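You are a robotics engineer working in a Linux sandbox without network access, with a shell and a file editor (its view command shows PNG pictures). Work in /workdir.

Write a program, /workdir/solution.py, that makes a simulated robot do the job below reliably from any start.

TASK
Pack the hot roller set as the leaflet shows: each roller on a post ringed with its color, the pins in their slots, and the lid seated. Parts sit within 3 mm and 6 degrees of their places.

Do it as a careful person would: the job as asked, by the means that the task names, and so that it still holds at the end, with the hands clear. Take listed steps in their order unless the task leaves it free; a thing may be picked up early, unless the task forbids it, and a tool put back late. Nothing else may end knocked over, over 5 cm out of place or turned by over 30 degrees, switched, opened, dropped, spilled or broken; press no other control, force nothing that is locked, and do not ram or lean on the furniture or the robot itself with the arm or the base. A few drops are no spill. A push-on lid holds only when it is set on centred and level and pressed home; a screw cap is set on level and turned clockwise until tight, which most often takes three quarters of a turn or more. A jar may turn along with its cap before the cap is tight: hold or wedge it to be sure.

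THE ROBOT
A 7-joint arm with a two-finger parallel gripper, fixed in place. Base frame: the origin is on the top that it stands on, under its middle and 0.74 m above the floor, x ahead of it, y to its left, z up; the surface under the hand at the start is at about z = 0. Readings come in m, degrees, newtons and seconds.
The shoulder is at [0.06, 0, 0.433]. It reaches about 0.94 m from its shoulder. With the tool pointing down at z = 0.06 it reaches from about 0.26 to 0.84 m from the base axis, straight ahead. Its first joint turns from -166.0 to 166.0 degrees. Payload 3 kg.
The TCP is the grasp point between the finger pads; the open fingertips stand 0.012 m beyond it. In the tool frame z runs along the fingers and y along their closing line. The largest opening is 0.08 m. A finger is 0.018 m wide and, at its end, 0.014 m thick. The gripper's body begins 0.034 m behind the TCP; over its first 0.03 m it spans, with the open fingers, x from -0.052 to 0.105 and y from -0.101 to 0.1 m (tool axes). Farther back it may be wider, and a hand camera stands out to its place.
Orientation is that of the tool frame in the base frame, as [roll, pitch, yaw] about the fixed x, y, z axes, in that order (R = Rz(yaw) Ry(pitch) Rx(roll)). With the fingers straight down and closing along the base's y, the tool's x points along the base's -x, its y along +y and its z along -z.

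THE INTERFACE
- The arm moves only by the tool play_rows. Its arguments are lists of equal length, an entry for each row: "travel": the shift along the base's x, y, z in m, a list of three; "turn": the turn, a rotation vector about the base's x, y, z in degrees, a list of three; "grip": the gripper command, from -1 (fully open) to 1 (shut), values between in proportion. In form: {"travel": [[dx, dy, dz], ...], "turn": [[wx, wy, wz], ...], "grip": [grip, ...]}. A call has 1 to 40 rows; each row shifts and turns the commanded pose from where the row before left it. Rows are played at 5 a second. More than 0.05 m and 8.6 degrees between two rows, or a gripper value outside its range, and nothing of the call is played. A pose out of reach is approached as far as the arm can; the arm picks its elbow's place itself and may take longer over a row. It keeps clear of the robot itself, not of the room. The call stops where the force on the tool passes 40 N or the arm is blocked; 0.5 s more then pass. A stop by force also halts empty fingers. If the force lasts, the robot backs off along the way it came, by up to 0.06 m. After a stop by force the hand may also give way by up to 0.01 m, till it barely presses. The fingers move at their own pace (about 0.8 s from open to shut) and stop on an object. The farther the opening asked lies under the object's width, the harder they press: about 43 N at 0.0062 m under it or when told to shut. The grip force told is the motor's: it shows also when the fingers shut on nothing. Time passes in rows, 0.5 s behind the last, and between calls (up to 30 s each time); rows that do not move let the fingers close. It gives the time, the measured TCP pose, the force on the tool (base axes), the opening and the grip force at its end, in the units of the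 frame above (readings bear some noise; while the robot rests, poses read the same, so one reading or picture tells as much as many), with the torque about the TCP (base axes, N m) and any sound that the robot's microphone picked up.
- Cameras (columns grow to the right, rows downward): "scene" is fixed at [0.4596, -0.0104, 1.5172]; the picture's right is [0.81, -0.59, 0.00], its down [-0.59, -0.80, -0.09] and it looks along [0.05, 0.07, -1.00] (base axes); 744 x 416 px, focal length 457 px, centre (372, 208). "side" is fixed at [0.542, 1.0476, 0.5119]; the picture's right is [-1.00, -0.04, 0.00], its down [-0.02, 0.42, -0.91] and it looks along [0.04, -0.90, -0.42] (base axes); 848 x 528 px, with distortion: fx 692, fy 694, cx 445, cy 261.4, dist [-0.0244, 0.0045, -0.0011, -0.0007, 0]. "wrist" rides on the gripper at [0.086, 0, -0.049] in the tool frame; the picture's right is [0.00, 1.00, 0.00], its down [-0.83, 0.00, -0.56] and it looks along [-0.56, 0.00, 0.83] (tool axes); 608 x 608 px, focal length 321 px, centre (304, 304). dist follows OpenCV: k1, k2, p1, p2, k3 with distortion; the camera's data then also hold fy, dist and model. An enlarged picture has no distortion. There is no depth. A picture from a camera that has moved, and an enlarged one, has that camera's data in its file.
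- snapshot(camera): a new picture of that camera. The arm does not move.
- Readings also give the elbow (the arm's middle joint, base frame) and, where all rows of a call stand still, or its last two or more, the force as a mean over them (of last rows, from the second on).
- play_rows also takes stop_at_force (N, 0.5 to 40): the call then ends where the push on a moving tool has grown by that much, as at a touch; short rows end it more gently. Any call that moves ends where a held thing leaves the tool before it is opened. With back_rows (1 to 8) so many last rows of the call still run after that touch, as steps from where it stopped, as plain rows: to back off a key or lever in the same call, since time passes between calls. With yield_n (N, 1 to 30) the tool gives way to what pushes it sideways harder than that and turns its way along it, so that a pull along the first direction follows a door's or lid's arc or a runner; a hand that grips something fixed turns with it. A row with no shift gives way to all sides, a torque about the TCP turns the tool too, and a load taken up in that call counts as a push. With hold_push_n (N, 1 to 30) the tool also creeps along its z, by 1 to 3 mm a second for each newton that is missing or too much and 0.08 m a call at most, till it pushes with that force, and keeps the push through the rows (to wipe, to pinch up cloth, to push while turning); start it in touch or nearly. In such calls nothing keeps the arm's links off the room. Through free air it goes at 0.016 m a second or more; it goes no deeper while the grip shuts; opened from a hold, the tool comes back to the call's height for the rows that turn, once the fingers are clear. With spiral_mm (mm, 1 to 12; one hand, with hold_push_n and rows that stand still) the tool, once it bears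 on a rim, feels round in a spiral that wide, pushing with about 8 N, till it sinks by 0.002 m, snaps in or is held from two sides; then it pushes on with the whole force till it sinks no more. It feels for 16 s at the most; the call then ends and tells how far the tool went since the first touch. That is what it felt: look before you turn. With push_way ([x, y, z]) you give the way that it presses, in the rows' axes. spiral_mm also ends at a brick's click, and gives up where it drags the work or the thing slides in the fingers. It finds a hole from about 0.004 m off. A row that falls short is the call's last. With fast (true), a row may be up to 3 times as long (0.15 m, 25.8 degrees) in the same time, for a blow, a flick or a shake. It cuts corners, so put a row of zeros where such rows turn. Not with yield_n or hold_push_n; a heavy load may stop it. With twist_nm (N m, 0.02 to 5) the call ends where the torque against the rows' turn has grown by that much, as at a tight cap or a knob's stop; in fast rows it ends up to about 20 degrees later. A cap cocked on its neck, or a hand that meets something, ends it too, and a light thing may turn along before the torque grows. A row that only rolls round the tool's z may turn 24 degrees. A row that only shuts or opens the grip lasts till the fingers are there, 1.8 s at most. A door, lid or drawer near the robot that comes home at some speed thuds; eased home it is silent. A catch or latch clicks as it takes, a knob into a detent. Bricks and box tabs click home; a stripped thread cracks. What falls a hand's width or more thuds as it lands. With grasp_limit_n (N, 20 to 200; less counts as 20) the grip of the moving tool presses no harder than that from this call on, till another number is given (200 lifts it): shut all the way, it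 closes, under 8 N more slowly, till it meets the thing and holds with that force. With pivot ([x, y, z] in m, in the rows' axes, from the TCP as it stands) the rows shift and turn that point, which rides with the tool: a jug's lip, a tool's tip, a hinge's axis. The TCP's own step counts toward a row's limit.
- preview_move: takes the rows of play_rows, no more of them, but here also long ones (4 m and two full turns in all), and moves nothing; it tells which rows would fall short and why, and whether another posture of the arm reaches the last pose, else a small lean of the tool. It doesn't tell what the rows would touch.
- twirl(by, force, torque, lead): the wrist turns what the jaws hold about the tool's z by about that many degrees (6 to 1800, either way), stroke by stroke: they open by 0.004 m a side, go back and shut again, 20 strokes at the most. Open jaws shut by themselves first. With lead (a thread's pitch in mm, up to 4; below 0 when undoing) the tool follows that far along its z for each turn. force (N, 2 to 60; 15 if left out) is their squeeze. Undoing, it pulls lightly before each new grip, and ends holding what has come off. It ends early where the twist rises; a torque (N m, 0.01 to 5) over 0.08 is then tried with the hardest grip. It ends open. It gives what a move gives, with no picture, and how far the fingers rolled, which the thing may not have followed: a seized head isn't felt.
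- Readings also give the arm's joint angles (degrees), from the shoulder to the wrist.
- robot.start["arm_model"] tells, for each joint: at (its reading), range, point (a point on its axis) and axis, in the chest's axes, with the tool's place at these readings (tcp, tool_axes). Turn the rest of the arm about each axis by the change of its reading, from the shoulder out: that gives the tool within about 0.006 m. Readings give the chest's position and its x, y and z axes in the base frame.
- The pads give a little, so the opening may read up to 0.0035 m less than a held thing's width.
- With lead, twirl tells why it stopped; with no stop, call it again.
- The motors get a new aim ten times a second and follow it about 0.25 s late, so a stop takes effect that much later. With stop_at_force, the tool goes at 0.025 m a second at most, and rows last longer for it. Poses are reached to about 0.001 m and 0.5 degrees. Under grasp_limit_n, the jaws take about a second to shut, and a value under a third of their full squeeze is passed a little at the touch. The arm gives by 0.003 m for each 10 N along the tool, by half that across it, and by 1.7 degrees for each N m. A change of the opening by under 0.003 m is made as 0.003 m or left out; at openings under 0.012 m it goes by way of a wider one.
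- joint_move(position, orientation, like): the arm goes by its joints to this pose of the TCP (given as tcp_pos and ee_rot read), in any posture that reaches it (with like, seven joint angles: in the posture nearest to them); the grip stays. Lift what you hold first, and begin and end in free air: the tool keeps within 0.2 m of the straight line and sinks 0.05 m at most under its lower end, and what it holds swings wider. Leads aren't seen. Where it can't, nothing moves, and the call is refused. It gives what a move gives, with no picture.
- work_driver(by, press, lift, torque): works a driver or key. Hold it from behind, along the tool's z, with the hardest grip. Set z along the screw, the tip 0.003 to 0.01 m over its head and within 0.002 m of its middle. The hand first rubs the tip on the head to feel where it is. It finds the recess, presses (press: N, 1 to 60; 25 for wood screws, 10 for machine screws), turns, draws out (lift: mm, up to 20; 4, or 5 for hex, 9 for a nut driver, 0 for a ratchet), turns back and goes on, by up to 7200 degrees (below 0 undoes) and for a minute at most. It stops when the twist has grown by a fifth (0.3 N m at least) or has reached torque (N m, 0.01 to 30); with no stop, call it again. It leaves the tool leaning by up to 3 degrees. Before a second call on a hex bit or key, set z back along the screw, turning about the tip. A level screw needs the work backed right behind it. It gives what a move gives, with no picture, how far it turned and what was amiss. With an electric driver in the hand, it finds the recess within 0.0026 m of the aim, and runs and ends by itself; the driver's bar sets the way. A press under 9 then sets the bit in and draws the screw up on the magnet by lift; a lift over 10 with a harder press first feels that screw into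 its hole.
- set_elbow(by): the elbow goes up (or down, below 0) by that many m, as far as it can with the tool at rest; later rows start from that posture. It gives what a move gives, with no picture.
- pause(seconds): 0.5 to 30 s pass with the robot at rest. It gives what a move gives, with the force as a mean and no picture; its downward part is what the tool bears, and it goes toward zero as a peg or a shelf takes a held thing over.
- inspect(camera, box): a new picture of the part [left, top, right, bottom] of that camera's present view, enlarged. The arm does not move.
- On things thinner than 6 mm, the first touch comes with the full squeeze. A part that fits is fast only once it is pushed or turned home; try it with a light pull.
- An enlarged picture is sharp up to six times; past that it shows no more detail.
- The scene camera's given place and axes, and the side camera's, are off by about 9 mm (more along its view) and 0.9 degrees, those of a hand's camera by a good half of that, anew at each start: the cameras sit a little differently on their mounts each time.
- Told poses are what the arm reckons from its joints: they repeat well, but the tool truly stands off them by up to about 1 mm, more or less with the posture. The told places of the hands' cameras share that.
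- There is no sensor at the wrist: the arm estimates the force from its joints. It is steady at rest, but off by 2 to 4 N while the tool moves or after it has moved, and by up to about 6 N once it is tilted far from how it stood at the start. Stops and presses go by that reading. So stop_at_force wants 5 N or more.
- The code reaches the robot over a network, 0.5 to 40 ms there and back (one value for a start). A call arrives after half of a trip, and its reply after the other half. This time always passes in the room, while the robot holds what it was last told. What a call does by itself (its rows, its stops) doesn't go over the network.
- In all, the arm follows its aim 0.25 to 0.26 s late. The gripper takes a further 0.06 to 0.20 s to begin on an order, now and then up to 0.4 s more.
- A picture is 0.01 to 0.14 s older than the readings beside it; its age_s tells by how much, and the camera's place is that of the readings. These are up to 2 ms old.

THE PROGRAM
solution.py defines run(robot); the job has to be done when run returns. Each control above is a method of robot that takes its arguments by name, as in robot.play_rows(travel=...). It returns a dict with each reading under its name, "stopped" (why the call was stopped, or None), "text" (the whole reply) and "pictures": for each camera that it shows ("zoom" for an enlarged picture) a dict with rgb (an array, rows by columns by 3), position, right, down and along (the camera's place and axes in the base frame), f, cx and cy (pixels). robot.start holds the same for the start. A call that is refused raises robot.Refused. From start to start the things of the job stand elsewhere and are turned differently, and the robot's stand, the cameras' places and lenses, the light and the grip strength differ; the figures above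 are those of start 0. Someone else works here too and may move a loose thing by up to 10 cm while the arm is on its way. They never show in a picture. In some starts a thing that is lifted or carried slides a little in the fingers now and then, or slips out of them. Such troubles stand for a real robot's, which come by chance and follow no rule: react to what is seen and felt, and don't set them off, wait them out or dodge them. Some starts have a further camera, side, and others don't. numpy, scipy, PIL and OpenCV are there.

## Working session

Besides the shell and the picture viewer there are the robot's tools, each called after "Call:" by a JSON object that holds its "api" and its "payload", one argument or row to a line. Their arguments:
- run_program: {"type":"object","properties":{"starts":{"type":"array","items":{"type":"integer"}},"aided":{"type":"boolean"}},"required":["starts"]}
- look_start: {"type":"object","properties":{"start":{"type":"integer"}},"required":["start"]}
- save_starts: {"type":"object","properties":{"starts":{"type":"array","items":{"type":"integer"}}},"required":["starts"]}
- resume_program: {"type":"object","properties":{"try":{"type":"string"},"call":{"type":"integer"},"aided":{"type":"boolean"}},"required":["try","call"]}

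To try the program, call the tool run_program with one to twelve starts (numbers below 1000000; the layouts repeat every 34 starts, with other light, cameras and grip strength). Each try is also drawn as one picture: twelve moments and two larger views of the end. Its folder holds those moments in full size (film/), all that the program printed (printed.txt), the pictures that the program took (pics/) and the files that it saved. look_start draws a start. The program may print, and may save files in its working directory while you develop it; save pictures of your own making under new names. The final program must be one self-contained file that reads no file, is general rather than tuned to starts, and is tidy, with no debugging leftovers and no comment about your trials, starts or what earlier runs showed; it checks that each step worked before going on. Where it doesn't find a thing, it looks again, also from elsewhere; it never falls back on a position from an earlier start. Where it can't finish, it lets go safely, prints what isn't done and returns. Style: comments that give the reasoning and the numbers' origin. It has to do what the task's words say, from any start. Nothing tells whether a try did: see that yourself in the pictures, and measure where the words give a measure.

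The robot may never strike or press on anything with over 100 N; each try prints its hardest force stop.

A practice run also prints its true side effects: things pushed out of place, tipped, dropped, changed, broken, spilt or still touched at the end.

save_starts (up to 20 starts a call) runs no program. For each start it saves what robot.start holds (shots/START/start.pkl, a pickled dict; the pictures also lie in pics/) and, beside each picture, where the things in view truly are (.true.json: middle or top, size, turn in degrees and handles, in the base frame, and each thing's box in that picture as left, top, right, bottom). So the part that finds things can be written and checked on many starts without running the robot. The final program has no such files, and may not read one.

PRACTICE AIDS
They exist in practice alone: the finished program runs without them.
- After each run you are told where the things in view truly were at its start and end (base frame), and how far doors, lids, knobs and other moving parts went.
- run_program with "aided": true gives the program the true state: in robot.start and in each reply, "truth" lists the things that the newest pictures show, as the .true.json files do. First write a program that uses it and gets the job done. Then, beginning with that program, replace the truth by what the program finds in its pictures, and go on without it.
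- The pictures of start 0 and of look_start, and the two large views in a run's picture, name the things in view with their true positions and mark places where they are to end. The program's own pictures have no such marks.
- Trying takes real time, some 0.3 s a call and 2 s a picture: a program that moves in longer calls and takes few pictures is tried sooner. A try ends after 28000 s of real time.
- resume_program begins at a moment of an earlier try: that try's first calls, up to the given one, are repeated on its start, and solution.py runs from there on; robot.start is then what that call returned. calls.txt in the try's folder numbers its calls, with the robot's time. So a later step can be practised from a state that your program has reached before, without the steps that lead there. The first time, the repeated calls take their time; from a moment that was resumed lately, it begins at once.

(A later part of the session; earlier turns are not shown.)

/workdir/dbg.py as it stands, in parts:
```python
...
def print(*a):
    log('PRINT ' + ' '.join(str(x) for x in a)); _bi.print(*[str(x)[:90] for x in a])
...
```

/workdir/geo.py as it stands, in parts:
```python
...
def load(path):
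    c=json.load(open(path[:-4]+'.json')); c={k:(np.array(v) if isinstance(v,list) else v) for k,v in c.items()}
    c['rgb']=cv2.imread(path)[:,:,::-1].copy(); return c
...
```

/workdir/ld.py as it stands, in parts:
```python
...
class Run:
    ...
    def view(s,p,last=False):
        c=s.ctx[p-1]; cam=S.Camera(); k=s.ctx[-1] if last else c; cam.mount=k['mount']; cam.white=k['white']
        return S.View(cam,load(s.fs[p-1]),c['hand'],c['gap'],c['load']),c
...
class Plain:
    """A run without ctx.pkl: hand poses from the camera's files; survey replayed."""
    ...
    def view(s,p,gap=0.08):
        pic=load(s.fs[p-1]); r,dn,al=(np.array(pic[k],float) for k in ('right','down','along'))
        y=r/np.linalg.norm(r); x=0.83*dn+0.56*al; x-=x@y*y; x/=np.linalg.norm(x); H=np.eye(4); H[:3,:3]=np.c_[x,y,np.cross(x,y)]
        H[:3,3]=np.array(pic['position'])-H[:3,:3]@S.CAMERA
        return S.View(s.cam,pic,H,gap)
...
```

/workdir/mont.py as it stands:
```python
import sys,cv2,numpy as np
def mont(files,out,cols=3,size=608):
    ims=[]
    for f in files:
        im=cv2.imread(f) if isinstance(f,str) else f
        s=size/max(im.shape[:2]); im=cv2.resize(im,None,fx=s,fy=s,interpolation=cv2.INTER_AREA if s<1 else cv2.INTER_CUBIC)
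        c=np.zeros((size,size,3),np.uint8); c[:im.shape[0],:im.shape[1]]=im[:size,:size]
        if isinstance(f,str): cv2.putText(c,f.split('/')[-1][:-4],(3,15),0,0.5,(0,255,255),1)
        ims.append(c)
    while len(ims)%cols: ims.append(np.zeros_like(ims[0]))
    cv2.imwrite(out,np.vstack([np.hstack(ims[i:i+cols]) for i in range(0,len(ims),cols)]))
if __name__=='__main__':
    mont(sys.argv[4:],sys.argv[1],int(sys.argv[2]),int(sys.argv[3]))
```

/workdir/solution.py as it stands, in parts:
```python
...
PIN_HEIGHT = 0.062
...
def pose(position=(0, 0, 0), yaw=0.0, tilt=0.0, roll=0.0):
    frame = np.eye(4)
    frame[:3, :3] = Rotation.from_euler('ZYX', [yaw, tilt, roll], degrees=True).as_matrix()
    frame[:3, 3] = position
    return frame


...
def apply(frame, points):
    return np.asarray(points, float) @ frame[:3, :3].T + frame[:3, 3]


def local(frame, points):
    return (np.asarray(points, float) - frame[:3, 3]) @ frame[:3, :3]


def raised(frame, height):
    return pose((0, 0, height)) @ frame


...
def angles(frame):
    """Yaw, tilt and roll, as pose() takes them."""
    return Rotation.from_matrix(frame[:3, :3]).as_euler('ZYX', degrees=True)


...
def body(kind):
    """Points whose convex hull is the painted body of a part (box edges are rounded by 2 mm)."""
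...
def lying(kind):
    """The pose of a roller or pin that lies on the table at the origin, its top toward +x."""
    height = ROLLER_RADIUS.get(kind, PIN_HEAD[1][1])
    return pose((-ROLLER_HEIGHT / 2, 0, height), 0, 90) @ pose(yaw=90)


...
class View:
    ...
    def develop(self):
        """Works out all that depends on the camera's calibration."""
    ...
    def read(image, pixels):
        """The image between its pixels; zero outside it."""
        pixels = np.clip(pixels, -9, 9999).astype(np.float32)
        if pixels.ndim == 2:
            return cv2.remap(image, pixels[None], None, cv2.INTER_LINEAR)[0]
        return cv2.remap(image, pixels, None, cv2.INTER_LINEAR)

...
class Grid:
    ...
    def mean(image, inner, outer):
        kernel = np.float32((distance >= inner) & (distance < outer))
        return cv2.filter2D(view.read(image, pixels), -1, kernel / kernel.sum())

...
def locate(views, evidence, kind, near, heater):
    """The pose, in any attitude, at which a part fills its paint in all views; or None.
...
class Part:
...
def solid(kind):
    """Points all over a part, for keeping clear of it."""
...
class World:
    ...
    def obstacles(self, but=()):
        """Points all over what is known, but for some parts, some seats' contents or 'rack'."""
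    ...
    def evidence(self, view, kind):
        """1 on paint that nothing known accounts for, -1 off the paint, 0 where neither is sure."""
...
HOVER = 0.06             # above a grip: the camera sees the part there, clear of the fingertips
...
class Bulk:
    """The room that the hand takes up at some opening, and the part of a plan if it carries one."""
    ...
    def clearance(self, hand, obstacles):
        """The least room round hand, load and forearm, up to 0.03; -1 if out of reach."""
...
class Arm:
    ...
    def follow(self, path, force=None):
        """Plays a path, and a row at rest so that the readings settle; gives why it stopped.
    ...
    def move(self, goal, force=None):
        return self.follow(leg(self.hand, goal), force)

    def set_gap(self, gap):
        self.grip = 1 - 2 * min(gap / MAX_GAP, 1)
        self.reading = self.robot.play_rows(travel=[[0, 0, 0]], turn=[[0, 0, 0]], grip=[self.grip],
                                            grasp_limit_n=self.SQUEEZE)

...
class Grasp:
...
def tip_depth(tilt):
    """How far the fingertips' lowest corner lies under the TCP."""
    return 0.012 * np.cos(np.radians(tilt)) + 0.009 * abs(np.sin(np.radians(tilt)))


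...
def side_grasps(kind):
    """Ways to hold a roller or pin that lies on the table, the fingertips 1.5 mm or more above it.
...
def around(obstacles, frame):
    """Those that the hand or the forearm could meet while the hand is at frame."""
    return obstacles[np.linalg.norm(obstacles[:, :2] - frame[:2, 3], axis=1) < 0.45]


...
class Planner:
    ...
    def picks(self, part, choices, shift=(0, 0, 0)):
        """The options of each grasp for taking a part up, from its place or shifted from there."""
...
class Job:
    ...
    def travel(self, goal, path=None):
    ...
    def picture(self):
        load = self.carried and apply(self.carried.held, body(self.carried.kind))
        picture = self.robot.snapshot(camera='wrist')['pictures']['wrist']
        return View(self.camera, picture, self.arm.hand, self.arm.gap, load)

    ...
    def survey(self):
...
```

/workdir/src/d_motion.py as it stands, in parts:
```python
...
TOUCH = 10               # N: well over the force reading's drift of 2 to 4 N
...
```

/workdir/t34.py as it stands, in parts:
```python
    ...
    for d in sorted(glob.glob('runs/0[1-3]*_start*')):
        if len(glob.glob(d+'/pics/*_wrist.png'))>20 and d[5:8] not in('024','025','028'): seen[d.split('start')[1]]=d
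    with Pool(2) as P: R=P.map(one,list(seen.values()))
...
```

View /workdir/pics/m212.png

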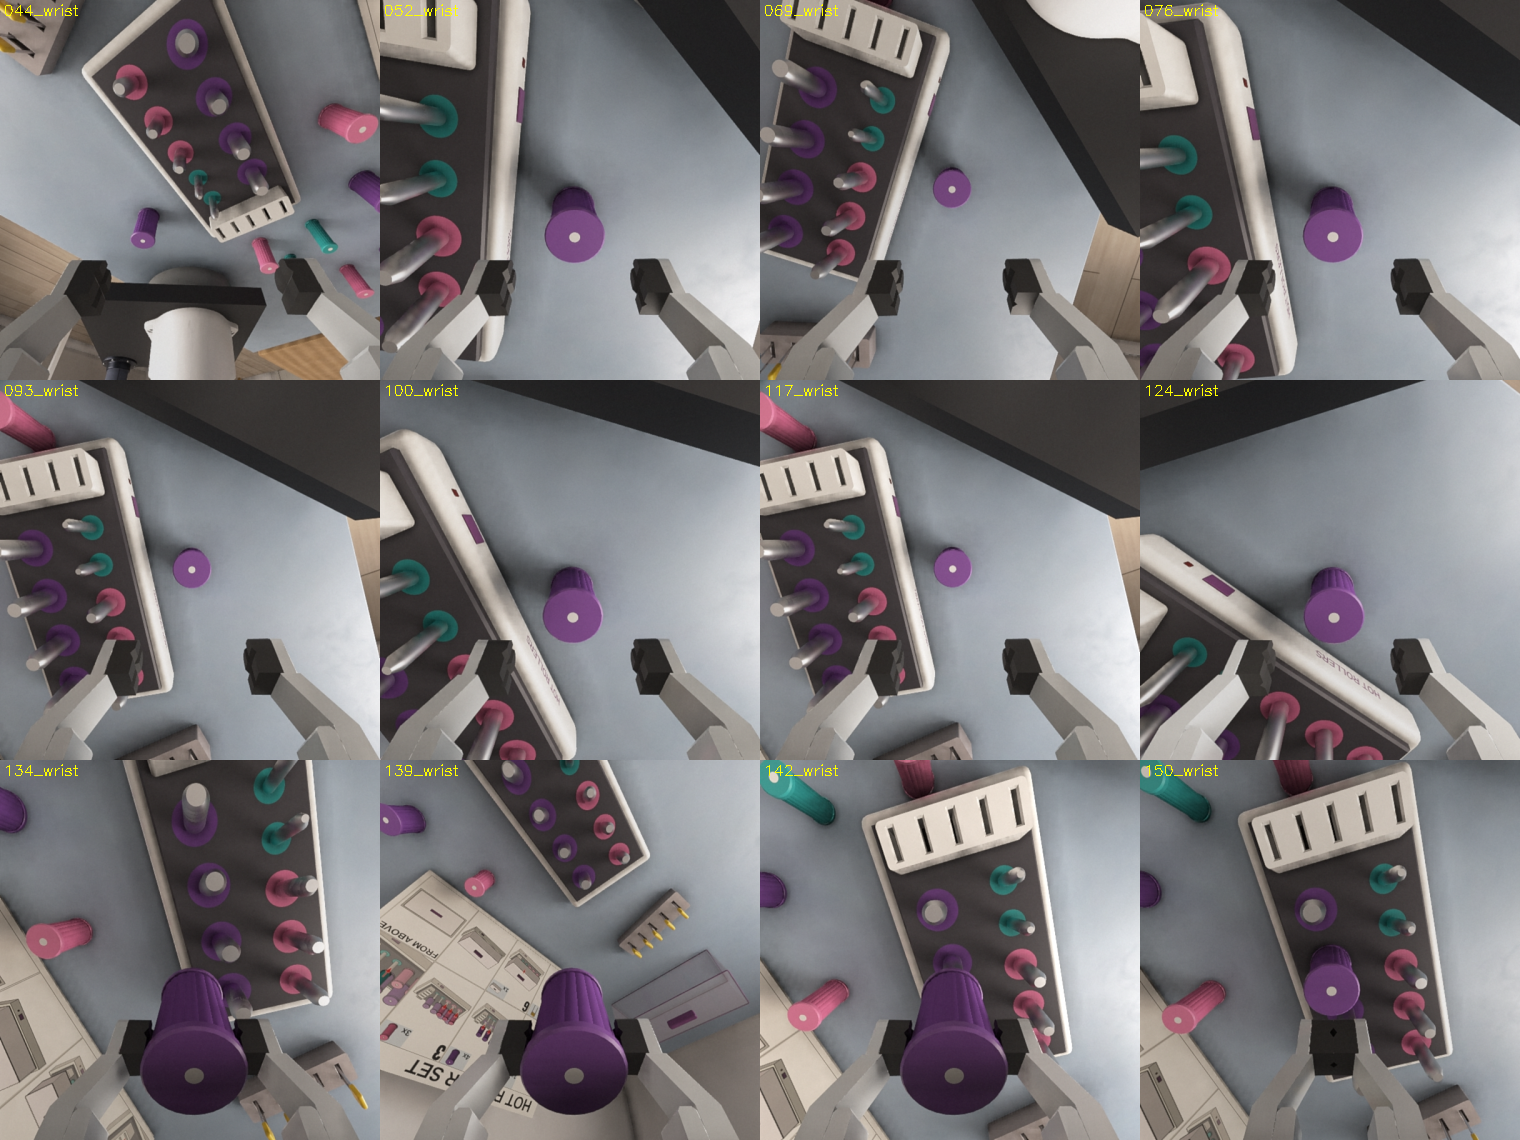

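```bash
cd /workdir
sed -n '/def measure_heater/,/def is_seated/p' src/c_world.py | head -30; sed -n '/def obstacles/,/^    def [a-z_]*(/p' src/c_world.py; sed -n '/def adopt/,/^    def [a-z_]*(/p' src/c_world.py; sed -n '/^def fit(/,/^def [a-z_]*(/p' src/b_vision.py; sed -n '/^def lying(/,/^def [a-z_]*(/p;/^def solid(/,/^def [a-z_]*(/p' src/a_geometry.py
```

```text
    def measure_heater(self, views, guess=None):
        """Fits the heater anew; False if its edges aren't there. A real shift needs more proof."""
        guess = self.heater if guess is None else guess
        frame, share = fit(views, heater_shape(self.filled), guess, ON_TABLE, reaches=(6, 3, 2))
        agrees = share > np.interp(apart(frame, self.heater), (0.001, 0.003), (0.4, 0.7))
        if agrees:
            self.heater = frame
        return agrees

    def is_seated(self, views, index):
    def obstacles(self, but=()):
        """Points all over what is known, but for some parts, some seats' contents or 'rack'."""
        things = [(self.heater, HEATER_SOLID), (self.leaflet, LEAFLET_SOLID),
                  (None if 'rack' in but else self.rack, box_surface(RACK, 0.01))]
        things += [(self.seat(i), packed(SEATS[i][0])) for i in self.filled if i not in but]
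        things += [(part.frame, solid(part.kind)) for part in self.loose if part not in but]
        return np.vstack([ROBOT_SOLID] + [apply(frame, points) for frame, points in things
                                          if frame is not None])

    def measure_heater(self, views, guess=None):
    def adopt(self, kind, frame):
        """Takes in a part that was measured in any attitude: it may be home, standing or askew."""
        for index in self.open_seats(kind):
            if is_home(kind, frame, self.seat(index)):
                self.filled.add(index)
                return
        # On the bare table its height and lean are known better than they can be measured.
        centre, axis = middle(kind, frame), frame[:3, 2]
        stances = [(standing(kind), angles(frame)[0])]
        stances += [(lying(kind), np.degrees(np.arctan2(axis[1], axis[0])))] * (kind != 'lid')
        for stance, yaw in stances:
            rest = pose(yaw=yaw) @ stance
            rest[:2, 3] += (centre - middle(kind, rest))[:2]
            leeway = {'lid': 1.5, 'pin': 15}.get(kind, 6)
            if (abs(middle(kind, rest)[2] - centre[2]) < 0.003
                    and rest[:3, 2] @ axis > np.cos(np.radians(leeway))):
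                return self.note(Part(kind, rest, askew=stance[2, 2] < 0.5))
        self.note(Part(kind, frame, askew=True))


def fit(views, shape, frame, freedom, reaches=(10, 6, 3, 2), calibrate=False):
    """Moves a shape from a first guess onto its edges; gives its pose and the share that agrees.

    freedom holds how far off the guess may be (m, degrees) along and about the base's axes. With
    calibrate, the camera's mount is fitted too; the data sheet has it off by 5 mm and 0.5 degrees.
    """
    camera = views[0].camera
    spread = np.array(list(freedom) + [0.005 * calibrate] * 3 + [0.5 * calibrate] * 3, float)
    spread[[3, 4, 5, 9, 10, 11]] *= np.pi / 180
    free = np.flatnonzero(spread)
    first_mount = camera.mount
    pivot = pose(frame[:3, 3])
    carried = np.linalg.inv(pivot) @ frame

    def unpack(values):
        change = np.zeros(12)
        change[free] = values * spread[free]
        return pivot @ nudge(change[:6]) @ carried, first_mount + change[6:]

    def misses(values):
        moved, mount = unpack(values)
        return np.hstack([((view.project(apply(moved, points), mount) - pixels) * normal).sum(1)
                          for view, (points, pixels, normal, _) in zip(views, found)])

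    values = np.zeros(len(free))
    for reach in reaches:
        moved, camera.mount = unpack(values)
        found = [find_edges(view, moved, shape(view, moved), reach) for view in views]
        # Cauchy's loss lets go of points that caught some other edge.
        values = least_squares(lambda v: np.append(misses(v), 0.3 * v), values, loss='cauchy',
                               f_scale=max(0.4, reach / 5), max_nfev=15).x
    moved, camera.mount = unpack(values)
    return moved, (np.abs(misses(values)) < 1.2).sum() / max(sum(f[3] for f in found), 20)


ON_TABLE = (0.01, 0.01, 0, 0, 0, 5)          # freedom of a thing that stands on the table
ANYHOW = (0.005, 0.005, 0.005, 5, 5, 5)


# ---------------------------------------------------------------------------------------------
# Finding the things

def table_likeness(views, heater):
def lying(kind):
    """The pose of a roller or pin that lies on the table at the origin, its top toward +x."""
    height = ROLLER_RADIUS.get(kind, PIN_HEAD[1][1])
    return pose((-ROLLER_HEIGHT / 2, 0, height), 0, 90) @ pose(yaw=90)


def middle(kind, frame):
```

```bash
cd /workdir; sed -n '/^def locate(/,/^def [a-z_]*(/p' src/b_vision.py; sed -n '/^def body(/,/^def [a-z_]*(/p;/^def leaflet_[a-z]*(/,/^$/p' src/a_geometry.py | head -40
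```

```text
def locate(views, evidence, kind, near, heater):
    """The pose, in any attitude, at which a part fills its paint in all views; or None.

    evidence holds an image for each view: 1 on the paint, -1 off it, 0 where it may be hidden.
    """
    evidence = [cv2.GaussianBlur(image, (0, 0), 1.5) for image in evidence]
    centre = body(kind).mean(0)
    inside = np.vstack([(body(kind) - centre) * share for share in (0.9, 0.5)])

    def support(points):                     # whatever the paint says, nothing is inside the heater
        seen = sum(view.sample(image, points) for view, image in zip(views, evidence)) / len(views)
        depth = -box_distance(HEATER_BODY, local(heater, points).reshape(-1, 3))
        return np.where(depth.reshape(seen.shape) > 0.002, -1, seen)

    def score(places, turns):                # nor is a part's foot under the table
        sunk = np.maximum(turns[:, 2] @ centre - places[:, 2] - 0.005, 0)
        return support(inside @ turns.transpose(0, 2, 1) + places[:, None]).mean(1) - 20 * sunk

    # The rays of the paint meet at the part's middle, which may lie on top of the packed rollers.
    around = np.arange(-0.08, 0.08, 0.004)
    cells = lattice(near[0] + around, near[1] + around, around + 0.082).reshape(-1, len(around), 3)
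    solidity = gaussian_filter(support(cells).reshape([len(around)] * 3), 1 if kind == 'pin' else 2)
    place = cells.reshape(-1, 3)[solidity.argmax()]
    # A lid can only be tipped a little. The paint alone doesn't tell the other parts' ends apart,
    # and hardly the sides of a pin's head, so the edges have to decide.
    scatter, step = ((0.1, 0.2, 2), 360) if kind == 'lid' else (2, 90 if kind == 'pin' else 180)
    guesses = [swarm(score, place, scatter, seed) for seed in range(3)]
    fits = [fit(views, part_shape(kind), guess @ pose(tilt=tilt) @ pose(-centre), ANYHOW,
                reaches=(8, 5, 3, 2))
            for guess, worth in guesses if worth > 0.3 for tilt in range(0, 360, step)]
    least = max([0.35] + [share - 0.1 for _, share in fits])
    frames = [frame for frame, share in fits if share > least]
    if kind == 'pin':                        # its long legs tell its attitude better than its head
        frames = [frame @ pose(centre, 0, tilt, roll) @ pose(-centre) for frame in frames
                  for tilt in range(-6, 7, 2) for roll in range(-24, 25, 3)]
    return max(frames, key=lambda frame: sum(right_way_up(view, kind, frame) for view in views),
               default=None)


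def right_way_up(view, kind, frame):
def leaflet_points(across, heights):
    points = lattice([0], across, heights)
    points[:, 0] = points[:, 2] * LEAFLET_LEAN
    return points

def body(kind):
    """Points whose convex hull is the painted body of a part (box edges are rounded by 2 mm)."""
    if kind in ROLLER_RADIUS:
        return np.vstack([circle(ROLLER_RADIUS[kind], z) for z in (0, ROLLER_HEIGHT)])
    box = np.array(PIN_HEAD if kind == 'pin' else LID_HANDLE)
    ball = lattice([-1, 0, 1], [-1, 0, 1], [-1, 0, 1])
    ball = 0.002 * ball / np.maximum(np.linalg.norm(ball, axis=1), 1)[:, None]
    return (corners(box + (0.002, -0.002))[:, None] + ball).reshape(-1, 3)


def standing(kind):
```

```bash
cd /workdir; cat > t39.py <<'EOF'
import numpy as np, ld, pickle, time
import solution as S
from solution import *
p = ld.Plain('049_start213'); w = p.survey()
w.filled = set(range(13))
w.rack = pose((0.253, 0.27, 0), -30)
names = [int(f.split('/')[-1].split('_')[0]) for f in p.fs]
views = [p.view(names.index(n)+1, 0.0) for n in (508, 511, 514, 517)]
for v in views: v.develop()
ev = [w.evidence(v, 'pin') for v in views]
fr = locate(views, ev, 'pin', np.array([0.502, 0.218, 0.01]), w.heater)
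print('pin', np.round(fr, 3), 'centre', apply(fr, (0,0,0.031)).round(4))
print('in leaflet', np.round(np.linalg.inv(w.leaflet) @ fr, 3))
pickle.dump((w.heater, w.leaflet, w.rack, fr, p.cam.mount, p.cam.white), open('w213.pkl', 'wb'))
EOF
python3 t39.py
```

```text
pin [[-0.188 -0.615 -0.766  0.526]
 [-0.351 -0.686  0.637  0.197]
 [-0.917  0.388 -0.087  0.018]
 [ 0.     0.     0.     1.   ]] centre [0.5018 0.2167 0.0149]
in leaflet [[-0.392 -0.92   0.029 -0.006]
 [-0.069  0.06   0.996 -0.015]
 [-0.917  0.388 -0.087  0.018]
 [ 0.     0.     0.     1.   ]]
```

```bash
cd /workdir; cat > t40.py <<'EOF'
import numpy as np, pickle, time
import solution as S
from solution import *
heater, leaflet, rack, fr, mount, white = pickle.load(open('w213.pkl', 'rb'))
w = World(); w.heater, w.leaflet, w.rack, w.filled = heater, leaflet, rack, set(range(13))
pl = Planner(w, None)
def ends():
    found = []
    for tilt in (0, 15, -15, 30, -30):
        low = tip_depth(tilt) + 0.0015
        corner = apply(pose(tilt=tilt), (0.009 * np.sign(tilt), 0, -0.012))[0]
        for yaw in (90, -90):
            for leg_ in (-0.01, 0.01):
                off = leg_ * (0.6 if tilt == 0 else 0.8)
                g = pose((0, off, 0)) @ pose(yaw=yaw) @ pose((-corner*0.7, 0, low), 0, tilt)
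                found.append(Grasp(np.linalg.inv(lying('pin')) @ g, PIN_HEIGHT, 3, 0.012))
    return found
old, new = side_grasps('pin'), ends()
rng = np.random.default_rng(0); n = a = b = 0; rows = []
obst = w.obstacles()
while n < 150:
    u = rng.uniform(0, 1); c = (1-u)*rack[:2,3] + u*apply(heater, (0.11,0,0))[:2] + rng.normal(0, 0.09, 2)
    f = pose((*c, 0), rng.uniform(0, 360)) @ lying('pin')
    lh = local(heater, apply(f, solid('pin')))
    if (np.abs(lh[:, :2]) < (0.157, 0.082)).all(1).any() or cdist(apply(f, solid('pin')), obst).min() < 0.006 or np.hypot(*c) < 0.24 or local(leaflet, f[:3,3])[0] > 0: continue
    part = Part('pin', f, askew=True); w.loose = [part]; n += 1
    o = any(pl.picks(part, old).values()); e = o or any(pl.picks(part, new).values())
    a += o; b += e
print(n, 'old', a, 'with ends', b)
EOF
time python3 t40.py
```

```text
150 old 68 with ends 113
real	0m7.410s
user	0m7.554s
sys	0m0.048s
```

```bash
cd /workdir; cat > t41.py <<'EOF'
import numpy as np, pickle, time, itertools
from solution import *
heater, leaflet, rack, fr, mount, white = pickle.load(open('w213.pkl', 'rb'))
w = World(); w.heater, w.leaflet, w.rack, w.filled = heater, leaflet, rack, set(range(13))
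obst = w.obstacles(); shut = Bulk(0)
def presses(f):
    head = apply(f, body('pin')); top = np.append(head.mean(0)[:2], head[:,2].max())
    out = []
    for yaw, tilt in itertools.product(range(0, 360, 15), (0, 15, -15, 30, -30)):
        corner = apply(pose(yaw=yaw, tilt=tilt), (0.009 * np.sign(tilt), 0, -0.012))
        hand = pose(top - corner, yaw, tilt)
        out.append((round(min(shut.clearance(raised(hand, z), near) for z in (0, 0.06)), 4), yaw, tilt))
    return sorted(out, reverse=True)
near = around(obst, fr); print(angles(leaflet), presses(fr)[:8])
rng = np.random.default_rng(0); n = a = 0
while n < 150:
    u = rng.uniform(0, 1); c = (1-u)*rack[:2,3] + u*apply(heater, (0.11,0,0))[:2] + rng.normal(0, 0.09, 2)
    f = pose((*c, 0), rng.uniform(0, 360)) @ lying('pin')
    lh = local(heater, apply(f, solid('pin')))
    if (np.abs(lh[:, :2]) < (0.157, 0.082)).all(1).any() or cdist(apply(f, solid('pin')), obst).min() < 0.006 or np.hypot(*c) < 0.24 or local(leaflet, f[:3,3])[0] > 0: continue
    near = around(obst, f); n += 1; a += presses(f)[0][0] > 0.002
print(n, a)
EOF
time python3 t41.py; grep -n -B1 -A3 pause runs/039_start196/calls.txt; ls runs/039_start196/pics | grep wrist.png | tr '\n' ' ' | sed 's/_wrist.png//g'
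```

```text
[51.89597236  0.          0.        ] [(np.float64(0.0059), 60, -30), (np.float64(0.0058), 45, -15), (np.float64(0.0056), 60, -15), (np.float64(0.0053), 75, -30), (np.float64(0.0021), 45, -30), (np.float64(0.0016), 210, 30), (np.float64(0.0016), 30, -30), (np.float64(-0.0009), 60, 0)]
150 126
386-386 512.2 s play_rows
387:387 515.7 s pause
388-388 515.7 s preview_move
389-389 517.3 s play_rows
390-390 517.3 s snapshot
000 004 008 011 016 020 025 029 033 036 040 043 052 063 070 082 094 100 107 118 125 133 141 148 156 163 169 180 185 192 202 209 215 225 232 238 248 255 261 271 276 283 293 299 302 311 325 331 342 347 353 363 368 374 385 390 397 406 411 418 432 435 438 442 445 451 454 457 461 464 472 482 489 493 504 512 520 525 529 536 539 545 554 560 564 
real	0m35.726s
user	0m35.550s
sys	0m0.074s
```

```bash
cd /workdir; cat > h213.py <<'EOF'
import numpy as np, pickle, sys
heater, leaflet, rack, fr, mount, white = pickle.load(open('w213.pkl', 'rb'))
L = lambda a: 'np.array(%r)' % np.asarray(a).tolist()
src = ''.join(open('src/' + f).read() for f in sorted(__import__('os').listdir('src')) if f.endswith('.py'))
open('solution.py', 'w').write(src + f'''

def run(robot):
    job = Job(robot); w = job.world; arm = job.arm
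    w.heater = {L(heater)}; w.leaflet = {L(leaflet)}; w.rack = {L(rack)}; w.filled = set(range(13))
    job.camera.mount = {L(mount)}; job.camera.white = np.float32({L(white)}); fr = {L(fr)}
    def show(t): print(t, arm.reading['tcp_pos'], arm.reading['wrist_force'], bool(arm.reading.get('stopped')))
''' + open(sys.argv[1]).read())
EOF
cat > /tmp/x1.py <<'EOF'
    head = apply(fr, body('pin')); top = np.append(head.mean(0)[:2], head[:,2].max())
    yaw, tilt = 52, -15
    corner = apply(pose(yaw=yaw, tilt=tilt), (0.009 * np.sign(tilt), 0, -0.012))
    hand = pose(top - corner, yaw, tilt)
    arm.set_gap(0)
    job.travel(raised(hand, HOVER)); job.picture()
    arm.move(raised(hand, 0.01)); show('over')
    arm.follow([raised(hand, z) for z in np.linspace(0.01, -0.008, 19)], 6); show('touch'); job.picture()
    way = -0.06 * w.leaflet[:3, 0]
    g = [arm.grip] * 12
    arm.reading = robot.play_rows(travel=[list(way / 12)] * 12, turn=[[0,0,0]] * 12, grip=g, hold_push_n=5, push_way=[0,0,-1]); show('drag'); print(arm.reading['text'][-300:])
    job.picture()
    arm.move(raised(arm.hand, HOVER)); job.picture()
EOF
python3 h213.py /tmp/x1.py
```

```text
(no output)
```

Call:
{"api": "resume_program", "payload": {
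  "try": "049_start213",
  "call": 506
}}

```text
start 213: the program ran to its end; ended at 761 s after 11 calls; force stops 0; side effects: hr jumbo is still touched; picture: runs/050_start213/film.png
truly, at the start (base frame, m): roller heater middle [0.379, 0.023, 0.046], turned -51.0 degrees; jumbo roller middle [0.774, -0.263, 0.031], turned -73.0 degrees; jumbo roller middle [0.726, -0.049, 0.031], turned -106.0 degrees; jumbo roller middle [0.733, -0.162, 0.031], turned 174.0 degrees; jumbo roller middle [0.505, -0.171, 0.031], turned 131.0 degrees; large roller middle [0.573, -0.133, 0.031], turned 170.0 degrees; large roller middle [0.543, -0.385, 0.031], turned 78.0 degrees; large roller middle [0.527, 0.115, 0.031], turned -138.0 degrees; small roller middle [0.574, 0.038, 0.031], turned -6.0 degrees; small roller middle [0.458, 0.152, 0.031], turned -11.0 degrees; roller pin middle [0.223, 0.219, 0.035], turned -30.0 degrees; roller pin middle [0.238, 0.245, 0.035], turned -30.0 degrees; roller pin middle [0.253, 0.271, 0.035], turned -30.0 degrees; roller pin middle [0.266, 0.294, 0.035], turned -30.0 degrees; roller pin middle [0.281, 0.32, 0.035], turned -30.0 degrees; roller lid middle [0.078, 0.424, 0.051], turned 141.0 degrees
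truly, at the end (base frame, m): roller heater middle [0.375, 0.017, 0.046], turned -48.0 degrees; jumbo roller middle [0.399, 0.038, 0.077], turned -31.0 degrees; jumbo roller middle [0.362, 0.079, 0.088], turned -131.0 degrees; jumbo roller middle [0.436, -0.003, 0.077], turned 171.0 degrees; jumbo roller middle [0.326, 0.12, 0.077], turned -142.0 degrees; large roller middle [0.335, 0.009, 0.077], turned 152.0 degrees; large roller middle [0.304, 0.045, 0.077], turned 89.0 degrees; large roller middle [0.273, 0.08, 0.077], turned -171.0 degrees; small roller middle [0.365, -0.024, 0.077], turned -55.0 degrees; small roller middle [0.392, -0.055, 0.077], turned 151.0 degrees; roller pin middle [0.415, -0.098, 0.08], turned 132.0 degrees; roller pin middle [0.449, -0.068, 0.08], turned 132.0 degrees; roller pin middle [0.502, 0.219, 0.011], turned -127.0 degrees; roller pin middle [0.469, -0.05, 0.08], turned 132.0 degrees; roller pin middle [0.485, -0.036, 0.08], turned 132.0 degrees; roller lid middle [0.078, 0.424, 0.051], turned 141.0 degrees
over [0.4882, 0.2357, 0.0478] [-1.0, -0.4, -0.7] False
touch [0.4869, 0.2355, 0.0418] [0.2, -0.5, -0.7] True
drag [0.451, 0.1915, 0.0209] [3.0, 7.5, 5.2] False
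 -0.29]
finger_gap: 0.0
grip_force: 20.5
joint angles: [2.8, 48.5, 23.4, 141.8, 26.4, -21.6, -59.9]
elbow: [0.3452, 0.0471, 0.5861]
joints allow a turn about the tool's z of: [220.0, -240.0]
chest position: [0.0, -0.0002, 0.4329]
chest axes: [[1.0, 0.0, 0.0001], [0.0, 1.0, 0.0], [-0.0001, 0.0, 1.0]]
```

```bash
cd /workdir; python3 mont.py pics/m50.png 4 400 $(ls runs/050_start213/pics/*_wrist.png)
```

```text
(no output)
```

View /workdir/pics/m50.png

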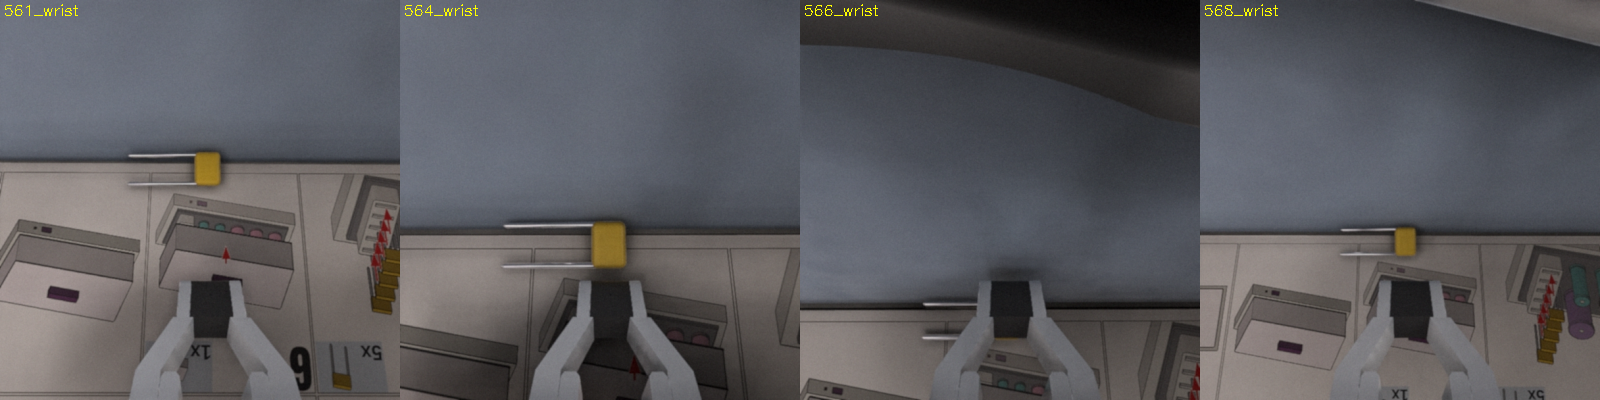

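```bash
cd /workdir; cat > /tmp/x1.py <<'EOF'
    def rake(top, yaw, tilt, way):
        corner = apply(pose(yaw=yaw, tilt=tilt), (0.009 * np.sign(tilt), 0, -0.012))
        hand = pose(top - corner, yaw, tilt)
        job.travel(raised(hand, HOVER)); job.picture()
        arm.move(raised(hand, 0.01))
        arm.follow([raised(hand, z) for z in np.linspace(0.01, -0.008, 15)], TOUCH); show('touch %.4f' % hand[2, 3]); job.picture()
        start = raised(arm.hand, -0.0015)
        arm.follow([pose(way * s) @ start for s in np.linspace(0, 1, 8)], 2 * TOUCH); show('drag')
        job.picture()
        arm.move(raised(arm.hand, HOVER)); job.picture()
    head = apply(fr, body('pin')); top = np.append(head.mean(0)[:2], head[:,2].max())
    arm.set_gap(0)
    rake(top, 52, -15, -0.02 * w.leaflet[:3, 0])
EOF
python3 h213.py /tmp/x1.py
```

```text
(no output)
```

Call:
{"api": "resume_program", "payload": {
  "try": "049_start213",
  "call": 506
}}

```text
start 213: the program ran to its end; ended at 760 s after 11 calls; force stops 0; side effects: none; picture: runs/051_start213/film.png
truly, at the start (base frame, m): roller heater middle [0.379, 0.023, 0.046], turned -51.0 degrees; jumbo roller middle [0.774, -0.263, 0.031], turned -73.0 degrees; jumbo roller middle [0.726, -0.049, 0.031], turned -106.0 degrees; jumbo roller middle [0.733, -0.162, 0.031], turned 174.0 degrees; jumbo roller middle [0.505, -0.171, 0.031], turned 131.0 degrees; large roller middle [0.573, -0.133, 0.031], turned 170.0 degrees; large roller middle [0.543, -0.385, 0.031], turned 78.0 degrees; large roller middle [0.527, 0.115, 0.031], turned -138.0 degrees; small roller middle [0.574, 0.038, 0.031], turned -6.0 degrees; small roller middle [0.458, 0.152, 0.031], turned -11.0 degrees;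 roller pin middle [0.223, 0.219, 0.035], turned -30.0 degrees; roller pin middle [0.238, 0.245, 0.035], turned -30.0 degrees; roller pin middle [0.253, 0.271, 0.035], turned -30.0 degrees; roller pin middle [0.266, 0.294, 0.035], turned -30.0 degrees; roller pin middle [0.281, 0.32, 0.035], turned -30.0 degrees; roller lid middle [0.078, 0.424, 0.051], turned 141.0 degrees
truly, at the end (base frame, m): roller heater middle [0.379, 0.023, 0.046], turned -51.0 degrees; jumbo roller middle [0.404, 0.044, 0.077], turned -33.0 degrees; jumbo roller middle [0.369, 0.086, 0.077], turned -126.0 degrees; jumbo roller middle [0.439, 0.001, 0.077], turned 169.0 degrees; jumbo roller middle [0.334, 0.128, 0.077], turned -144.0 degrees; large roller middle [0.339, 0.017, 0.077], turned 149.0 degrees; large roller middle [0.309, 0.053, 0.077], turned 87.0 degrees; large roller middle [0.28, 0.09, 0.077], turned -174.0 degrees; small roller middle [0.367, -0.017, 0.077], turned -57.0 degrees; small roller middle [0.393, -0.05, 0.077], turned 149.0 degrees; roller pin middle [0.414, -0.093, 0.08], turned 129.0 degrees; roller pin middle [0.451, -0.063, 0.08], turned 129.0 degrees; roller pin middle [0.502, 0.219, 0.011], turned -127.0 degrees; roller pin middle [0.47, -0.048, 0.08], turned 129.0 degrees; roller pin middle [0.489, -0.033, 0.08], turned 129.0 degrees; roller lid middle [0.078, 0.424, 0.051], turned 141.0 degrees
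touch 0.0383 [0.4879, 0.2356, 0.041] [-0.4, 0.0, -1.1] True
drag [0.4749, 0.2208, 0.0397] [-1.4, -0.6, -1.6] False
```

```bash
cd /workdir; python3 mont.py pics/m50.png 4 400 $(ls runs/051_start213/pics/*_wrist.png)
```

```text
(no output)
```

View /workdir/pics/m50.png

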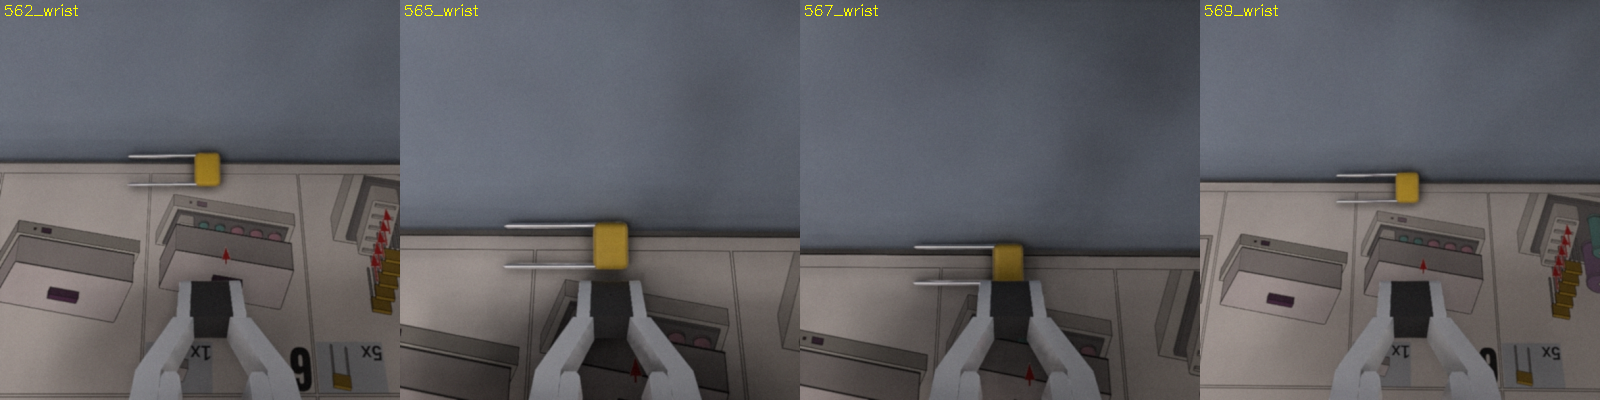

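```bash
cd /workdir; cat > /tmp/x1.py <<'EOF'
    def rake(top, yaw, tilt, way):
        hand = pose(top, yaw, tilt) @ pose((0, 0, 0.012))
        job.travel(raised(hand, HOVER))
        arm.move(raised(hand, 0.01))
        arm.follow([raised(hand, z) for z in np.linspace(0.01, -0.012, 15)], TOUCH); show('touch %.4f' % hand[2, 3]); job.picture()
        for k in range(2):
            n = 15
            arm.reading = robot.play_rows(travel=[list(way / n / 2)] * n, turn=[[0,0,0]] * n, grip=[1] * n, hold_push_n=5, push_way=[0,0,-1]); show('drag')
            job.picture()
        arm.move(raised(arm.hand, HOVER)); job.picture()
    head = apply(fr, body('pin')); top = np.append(head.mean(0)[:2], head[:,2].max())
    arm.set_gap(0)
    rake(top, 52, -15, -0.025 * w.leaflet[:3, 0])
EOF
python3 h213.py /tmp/x1.py
```

```text
(no output)
```

Call:
{"api": "resume_program", "payload": {
  "try": "049_start213",
  "call": 506
}}

```text
start 213: the program ran to its end; ended at 765 s after 12 calls; force stops 0; side effects: none; picture: runs/052_start213/film.png
truly, at the start (base frame, m): roller heater middle [0.379, 0.023, 0.046], turned -51.0 degrees; jumbo roller middle [0.774, -0.263, 0.031], turned -73.0 degrees; jumbo roller middle [0.726, -0.049, 0.031], turned -106.0 degrees; jumbo roller middle [0.733, -0.162, 0.031], turned 174.0 degrees; jumbo roller middle [0.505, -0.171, 0.031], turned 131.0 degrees; large roller middle [0.573, -0.133, 0.031], turned 170.0 degrees; large roller middle [0.543, -0.385, 0.031], turned 78.0 degrees; large roller middle [0.527, 0.115, 0.031], turned -138.0 degrees; small roller middle [0.574, 0.038, 0.031], turned -6.0 degrees; small roller middle [0.458, 0.152, 0.031], turned -11.0 degrees; roller pin middle [0.223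, 0.219, 0.035], turned -30.0 degrees; roller pin middle [0.238, 0.245, 0.035], turned -30.0 degrees; roller pin middle [0.253, 0.271, 0.035], turned -30.0 degrees; roller pin middle [0.266, 0.294, 0.035], turned -30.0 degrees; roller pin middle [0.281, 0.32, 0.035], turned -30.0 degrees; roller lid middle [0.078, 0.424, 0.051], turned 141.0 degrees
truly, at the end (base frame, m): roller heater middle [0.379, 0.023, 0.046], turned -51.0 degrees; jumbo roller middle [0.404, 0.044, 0.077], turned -33.0 degrees; jumbo roller middle [0.369, 0.086, 0.077], turned -126.0 degrees; jumbo roller middle [0.439, 0.001, 0.077], turned 169.0 degrees; jumbo roller middle [0.334, 0.128, 0.077], turned -144.0 degrees; large roller middle [0.339, 0.017, 0.077], turned 149.0 degrees; large roller middle [0.309, 0.053, 0.077], turned 87.0 degrees; large roller middle [0.28, 0.09, 0.077], turned -174.0 degrees; small roller middle [0.367, -0.017, 0.077], turned -57.0 degrees; small roller middle [0.393, -0.05, 0.077], turned 149.0 degrees; roller pin middle [0.414, -0.093, 0.08], turned 129.0 degrees; roller pin middle [0.451, -0.063, 0.08], turned 129.0 degrees; roller pin middle [0.491, 0.203, 0.003], turned 53.0 degrees; roller pin middle [0.47, -0.048, 0.08], turned 129.0 degrees; roller pin middle [0.489, -0.033, 0.08], turned 129.0 degrees; roller lid middle [0.078, 0.424, 0.051], turned 141.0 degrees
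touch 0.0360 [0.4825, 0.2293, 0.0333] [0.3, -0.3, -0.6] True
drag [0.4749, 0.2185, 0.0336] [-1.4, 0.1, 4.6] False
drag [0.467, 0.2074, 0.031] [-2.0, -0.1, 4.0] False
```

```bash
cd /workdir; python3 mont.py pics/m50.png 4 400 $(ls runs/052_start213/pics/*_wrist.png)
```

```text
(no output)
```

View /workdir/pics/m50.png

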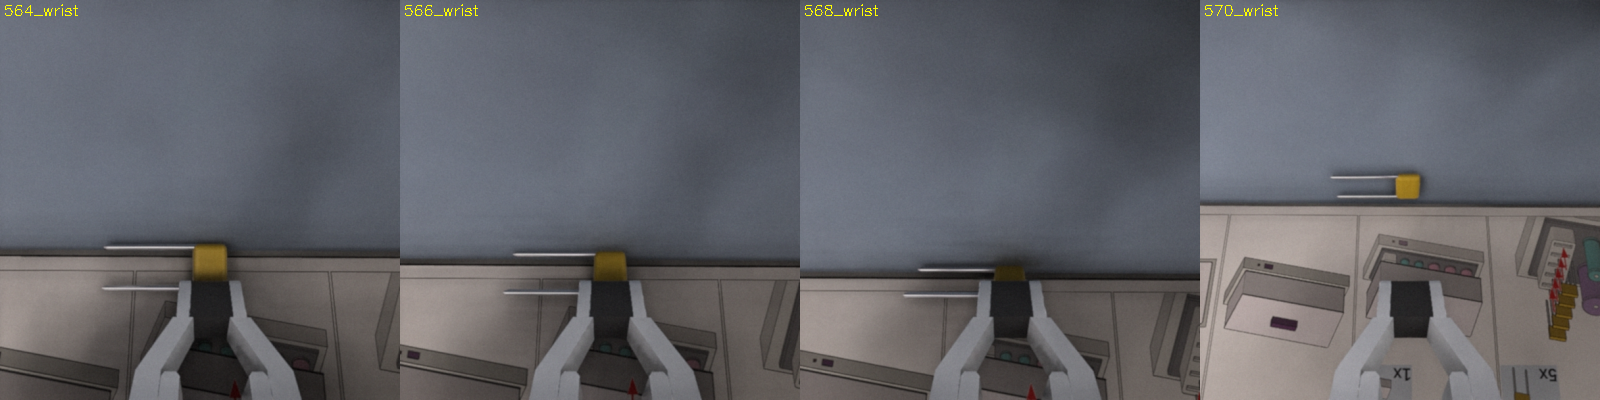

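```bash
cd /workdir; cat > /tmp/x1.py <<'EOF'
    def rake(top, yaw, tilt, way):
        corner = apply(pose(yaw=yaw, tilt=tilt), (0.009 * np.sign(tilt), 0, -0.012))
        hand = pose(top - corner, yaw, tilt)
        job.travel(raised(hand, HOVER))
        arm.move(raised(hand, 0.01))
        arm.follow([raised(hand, z) for z in np.linspace(0.01, -0.006, 12)], TOUCH); show('touch %.4f' % hand[2, 3]); job.picture()
        for k in range(2):
            n = 15
            arm.reading = robot.play_rows(travel=[list(way / n / 2)] * n, turn=[[0,0,0]] * n, grip=[1] * n, hold_push_n=5, push_way=[0,0,-1]); show('drag')
            job.picture()
        arm.move(raised(arm.hand, HOVER)); job.picture()
    top = np.array([0.491 - 0.023 * 0.8, 0.203 + 0.023 * 0.6, 0.006])
    rake(top, 52, -15, -0.005 * w.leaflet[:3, 0] - 0.15 * w.leaflet[:3, 1])
EOF
python3 h213.py /tmp/x1.py
```

```text
(no output)
```

Call:
{"api": "resume_program", "payload": {
  "try": "052_start213",
  "call": 518
}}

```text
start 213: the program ran to its end; ended at 777 s after 11 calls; force stops 0; side effects: none; picture: runs/053_start213/film.png
truly, at the start (base frame, m): roller heater middle [0.379, 0.023, 0.046], turned -51.0 degrees; jumbo roller middle [0.774, -0.263, 0.031], turned -73.0 degrees; jumbo roller middle [0.726, -0.049, 0.031], turned -106.0 degrees; jumbo roller middle [0.733, -0.162, 0.031], turned 174.0 degrees; jumbo roller middle [0.505, -0.171, 0.031], turned 131.0 degrees; large roller middle [0.573, -0.133, 0.031], turned 170.0 degrees; large roller middle [0.543, -0.385, 0.031], turned 78.0 degrees; large roller middle [0.527, 0.115, 0.031], turned -138.0 degrees; small roller middle [0.574, 0.038, 0.031], turned -6.0 degrees; small roller middle [0.458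, 0.152, 0.031], turned -11.0 degrees; roller pin middle [0.223, 0.219, 0.035], turned -30.0 degrees; roller pin middle [0.238, 0.245, 0.035], turned -30.0 degrees; roller pin middle [0.253, 0.271, 0.035], turned -30.0 degrees; roller pin middle [0.266, 0.294, 0.035], turned -30.0 degrees; roller pin middle [0.281, 0.32, 0.035], turned -30.0 degrees; roller lid middle [0.078, 0.424, 0.051], turned 141.0 degrees
truly, at the end (base frame, m): roller heater middle [0.379, 0.023, 0.046], turned -51.0 degrees; jumbo roller middle [0.404, 0.044, 0.077], turned -33.0 degrees; jumbo roller middle [0.369, 0.086, 0.077], turned -126.0 degrees; jumbo roller middle [0.439, 0.001, 0.077], turned 169.0 degrees; jumbo roller middle [0.334, 0.128, 0.077], turned -144.0 degrees; large roller middle [0.339, 0.017, 0.077], turned 149.0 degrees; large roller middle [0.309, 0.053, 0.077], turned 87.0 degrees; large roller middle [0.28, 0.09, 0.077], turned -174.0 degrees; small roller middle [0.367, -0.017, 0.077], turned -57.0 degrees; small roller middle [0.393, -0.05, 0.077], turned 149.0 degrees; roller pin middle [0.414, -0.093, 0.08], turned 129.0 degrees; roller pin middle [0.451, -0.063, 0.08], turned 129.0 degrees; roller pin middle [0.601, 0.113, 0.003], turned 53.0 degrees; roller pin middle [0.47, -0.048, 0.08], turned 129.0 degrees; roller pin middle [0.489, -0.033, 0.08], turned 129.0 degrees; roller lid middle [0.078, 0.424, 0.051], turned 141.0 degrees
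touch 0.0199 [0.4768, 0.221, 0.0203] [-0.7, 0.1, -0.9] True
drag [0.5334, 0.1737, 0.0202] [-1.6, 1.6, 4.8] False
drag [0.5905, 0.126, 0.0199] [-2.6, 1.2, 5.0] False
```

```bash
cd /workdir; python3 mont.py pics/m50.png 4 400 $(ls runs/053_start213/pics/*_wrist.png); cp good_049.py solution.py
```

```text
(no output)
```

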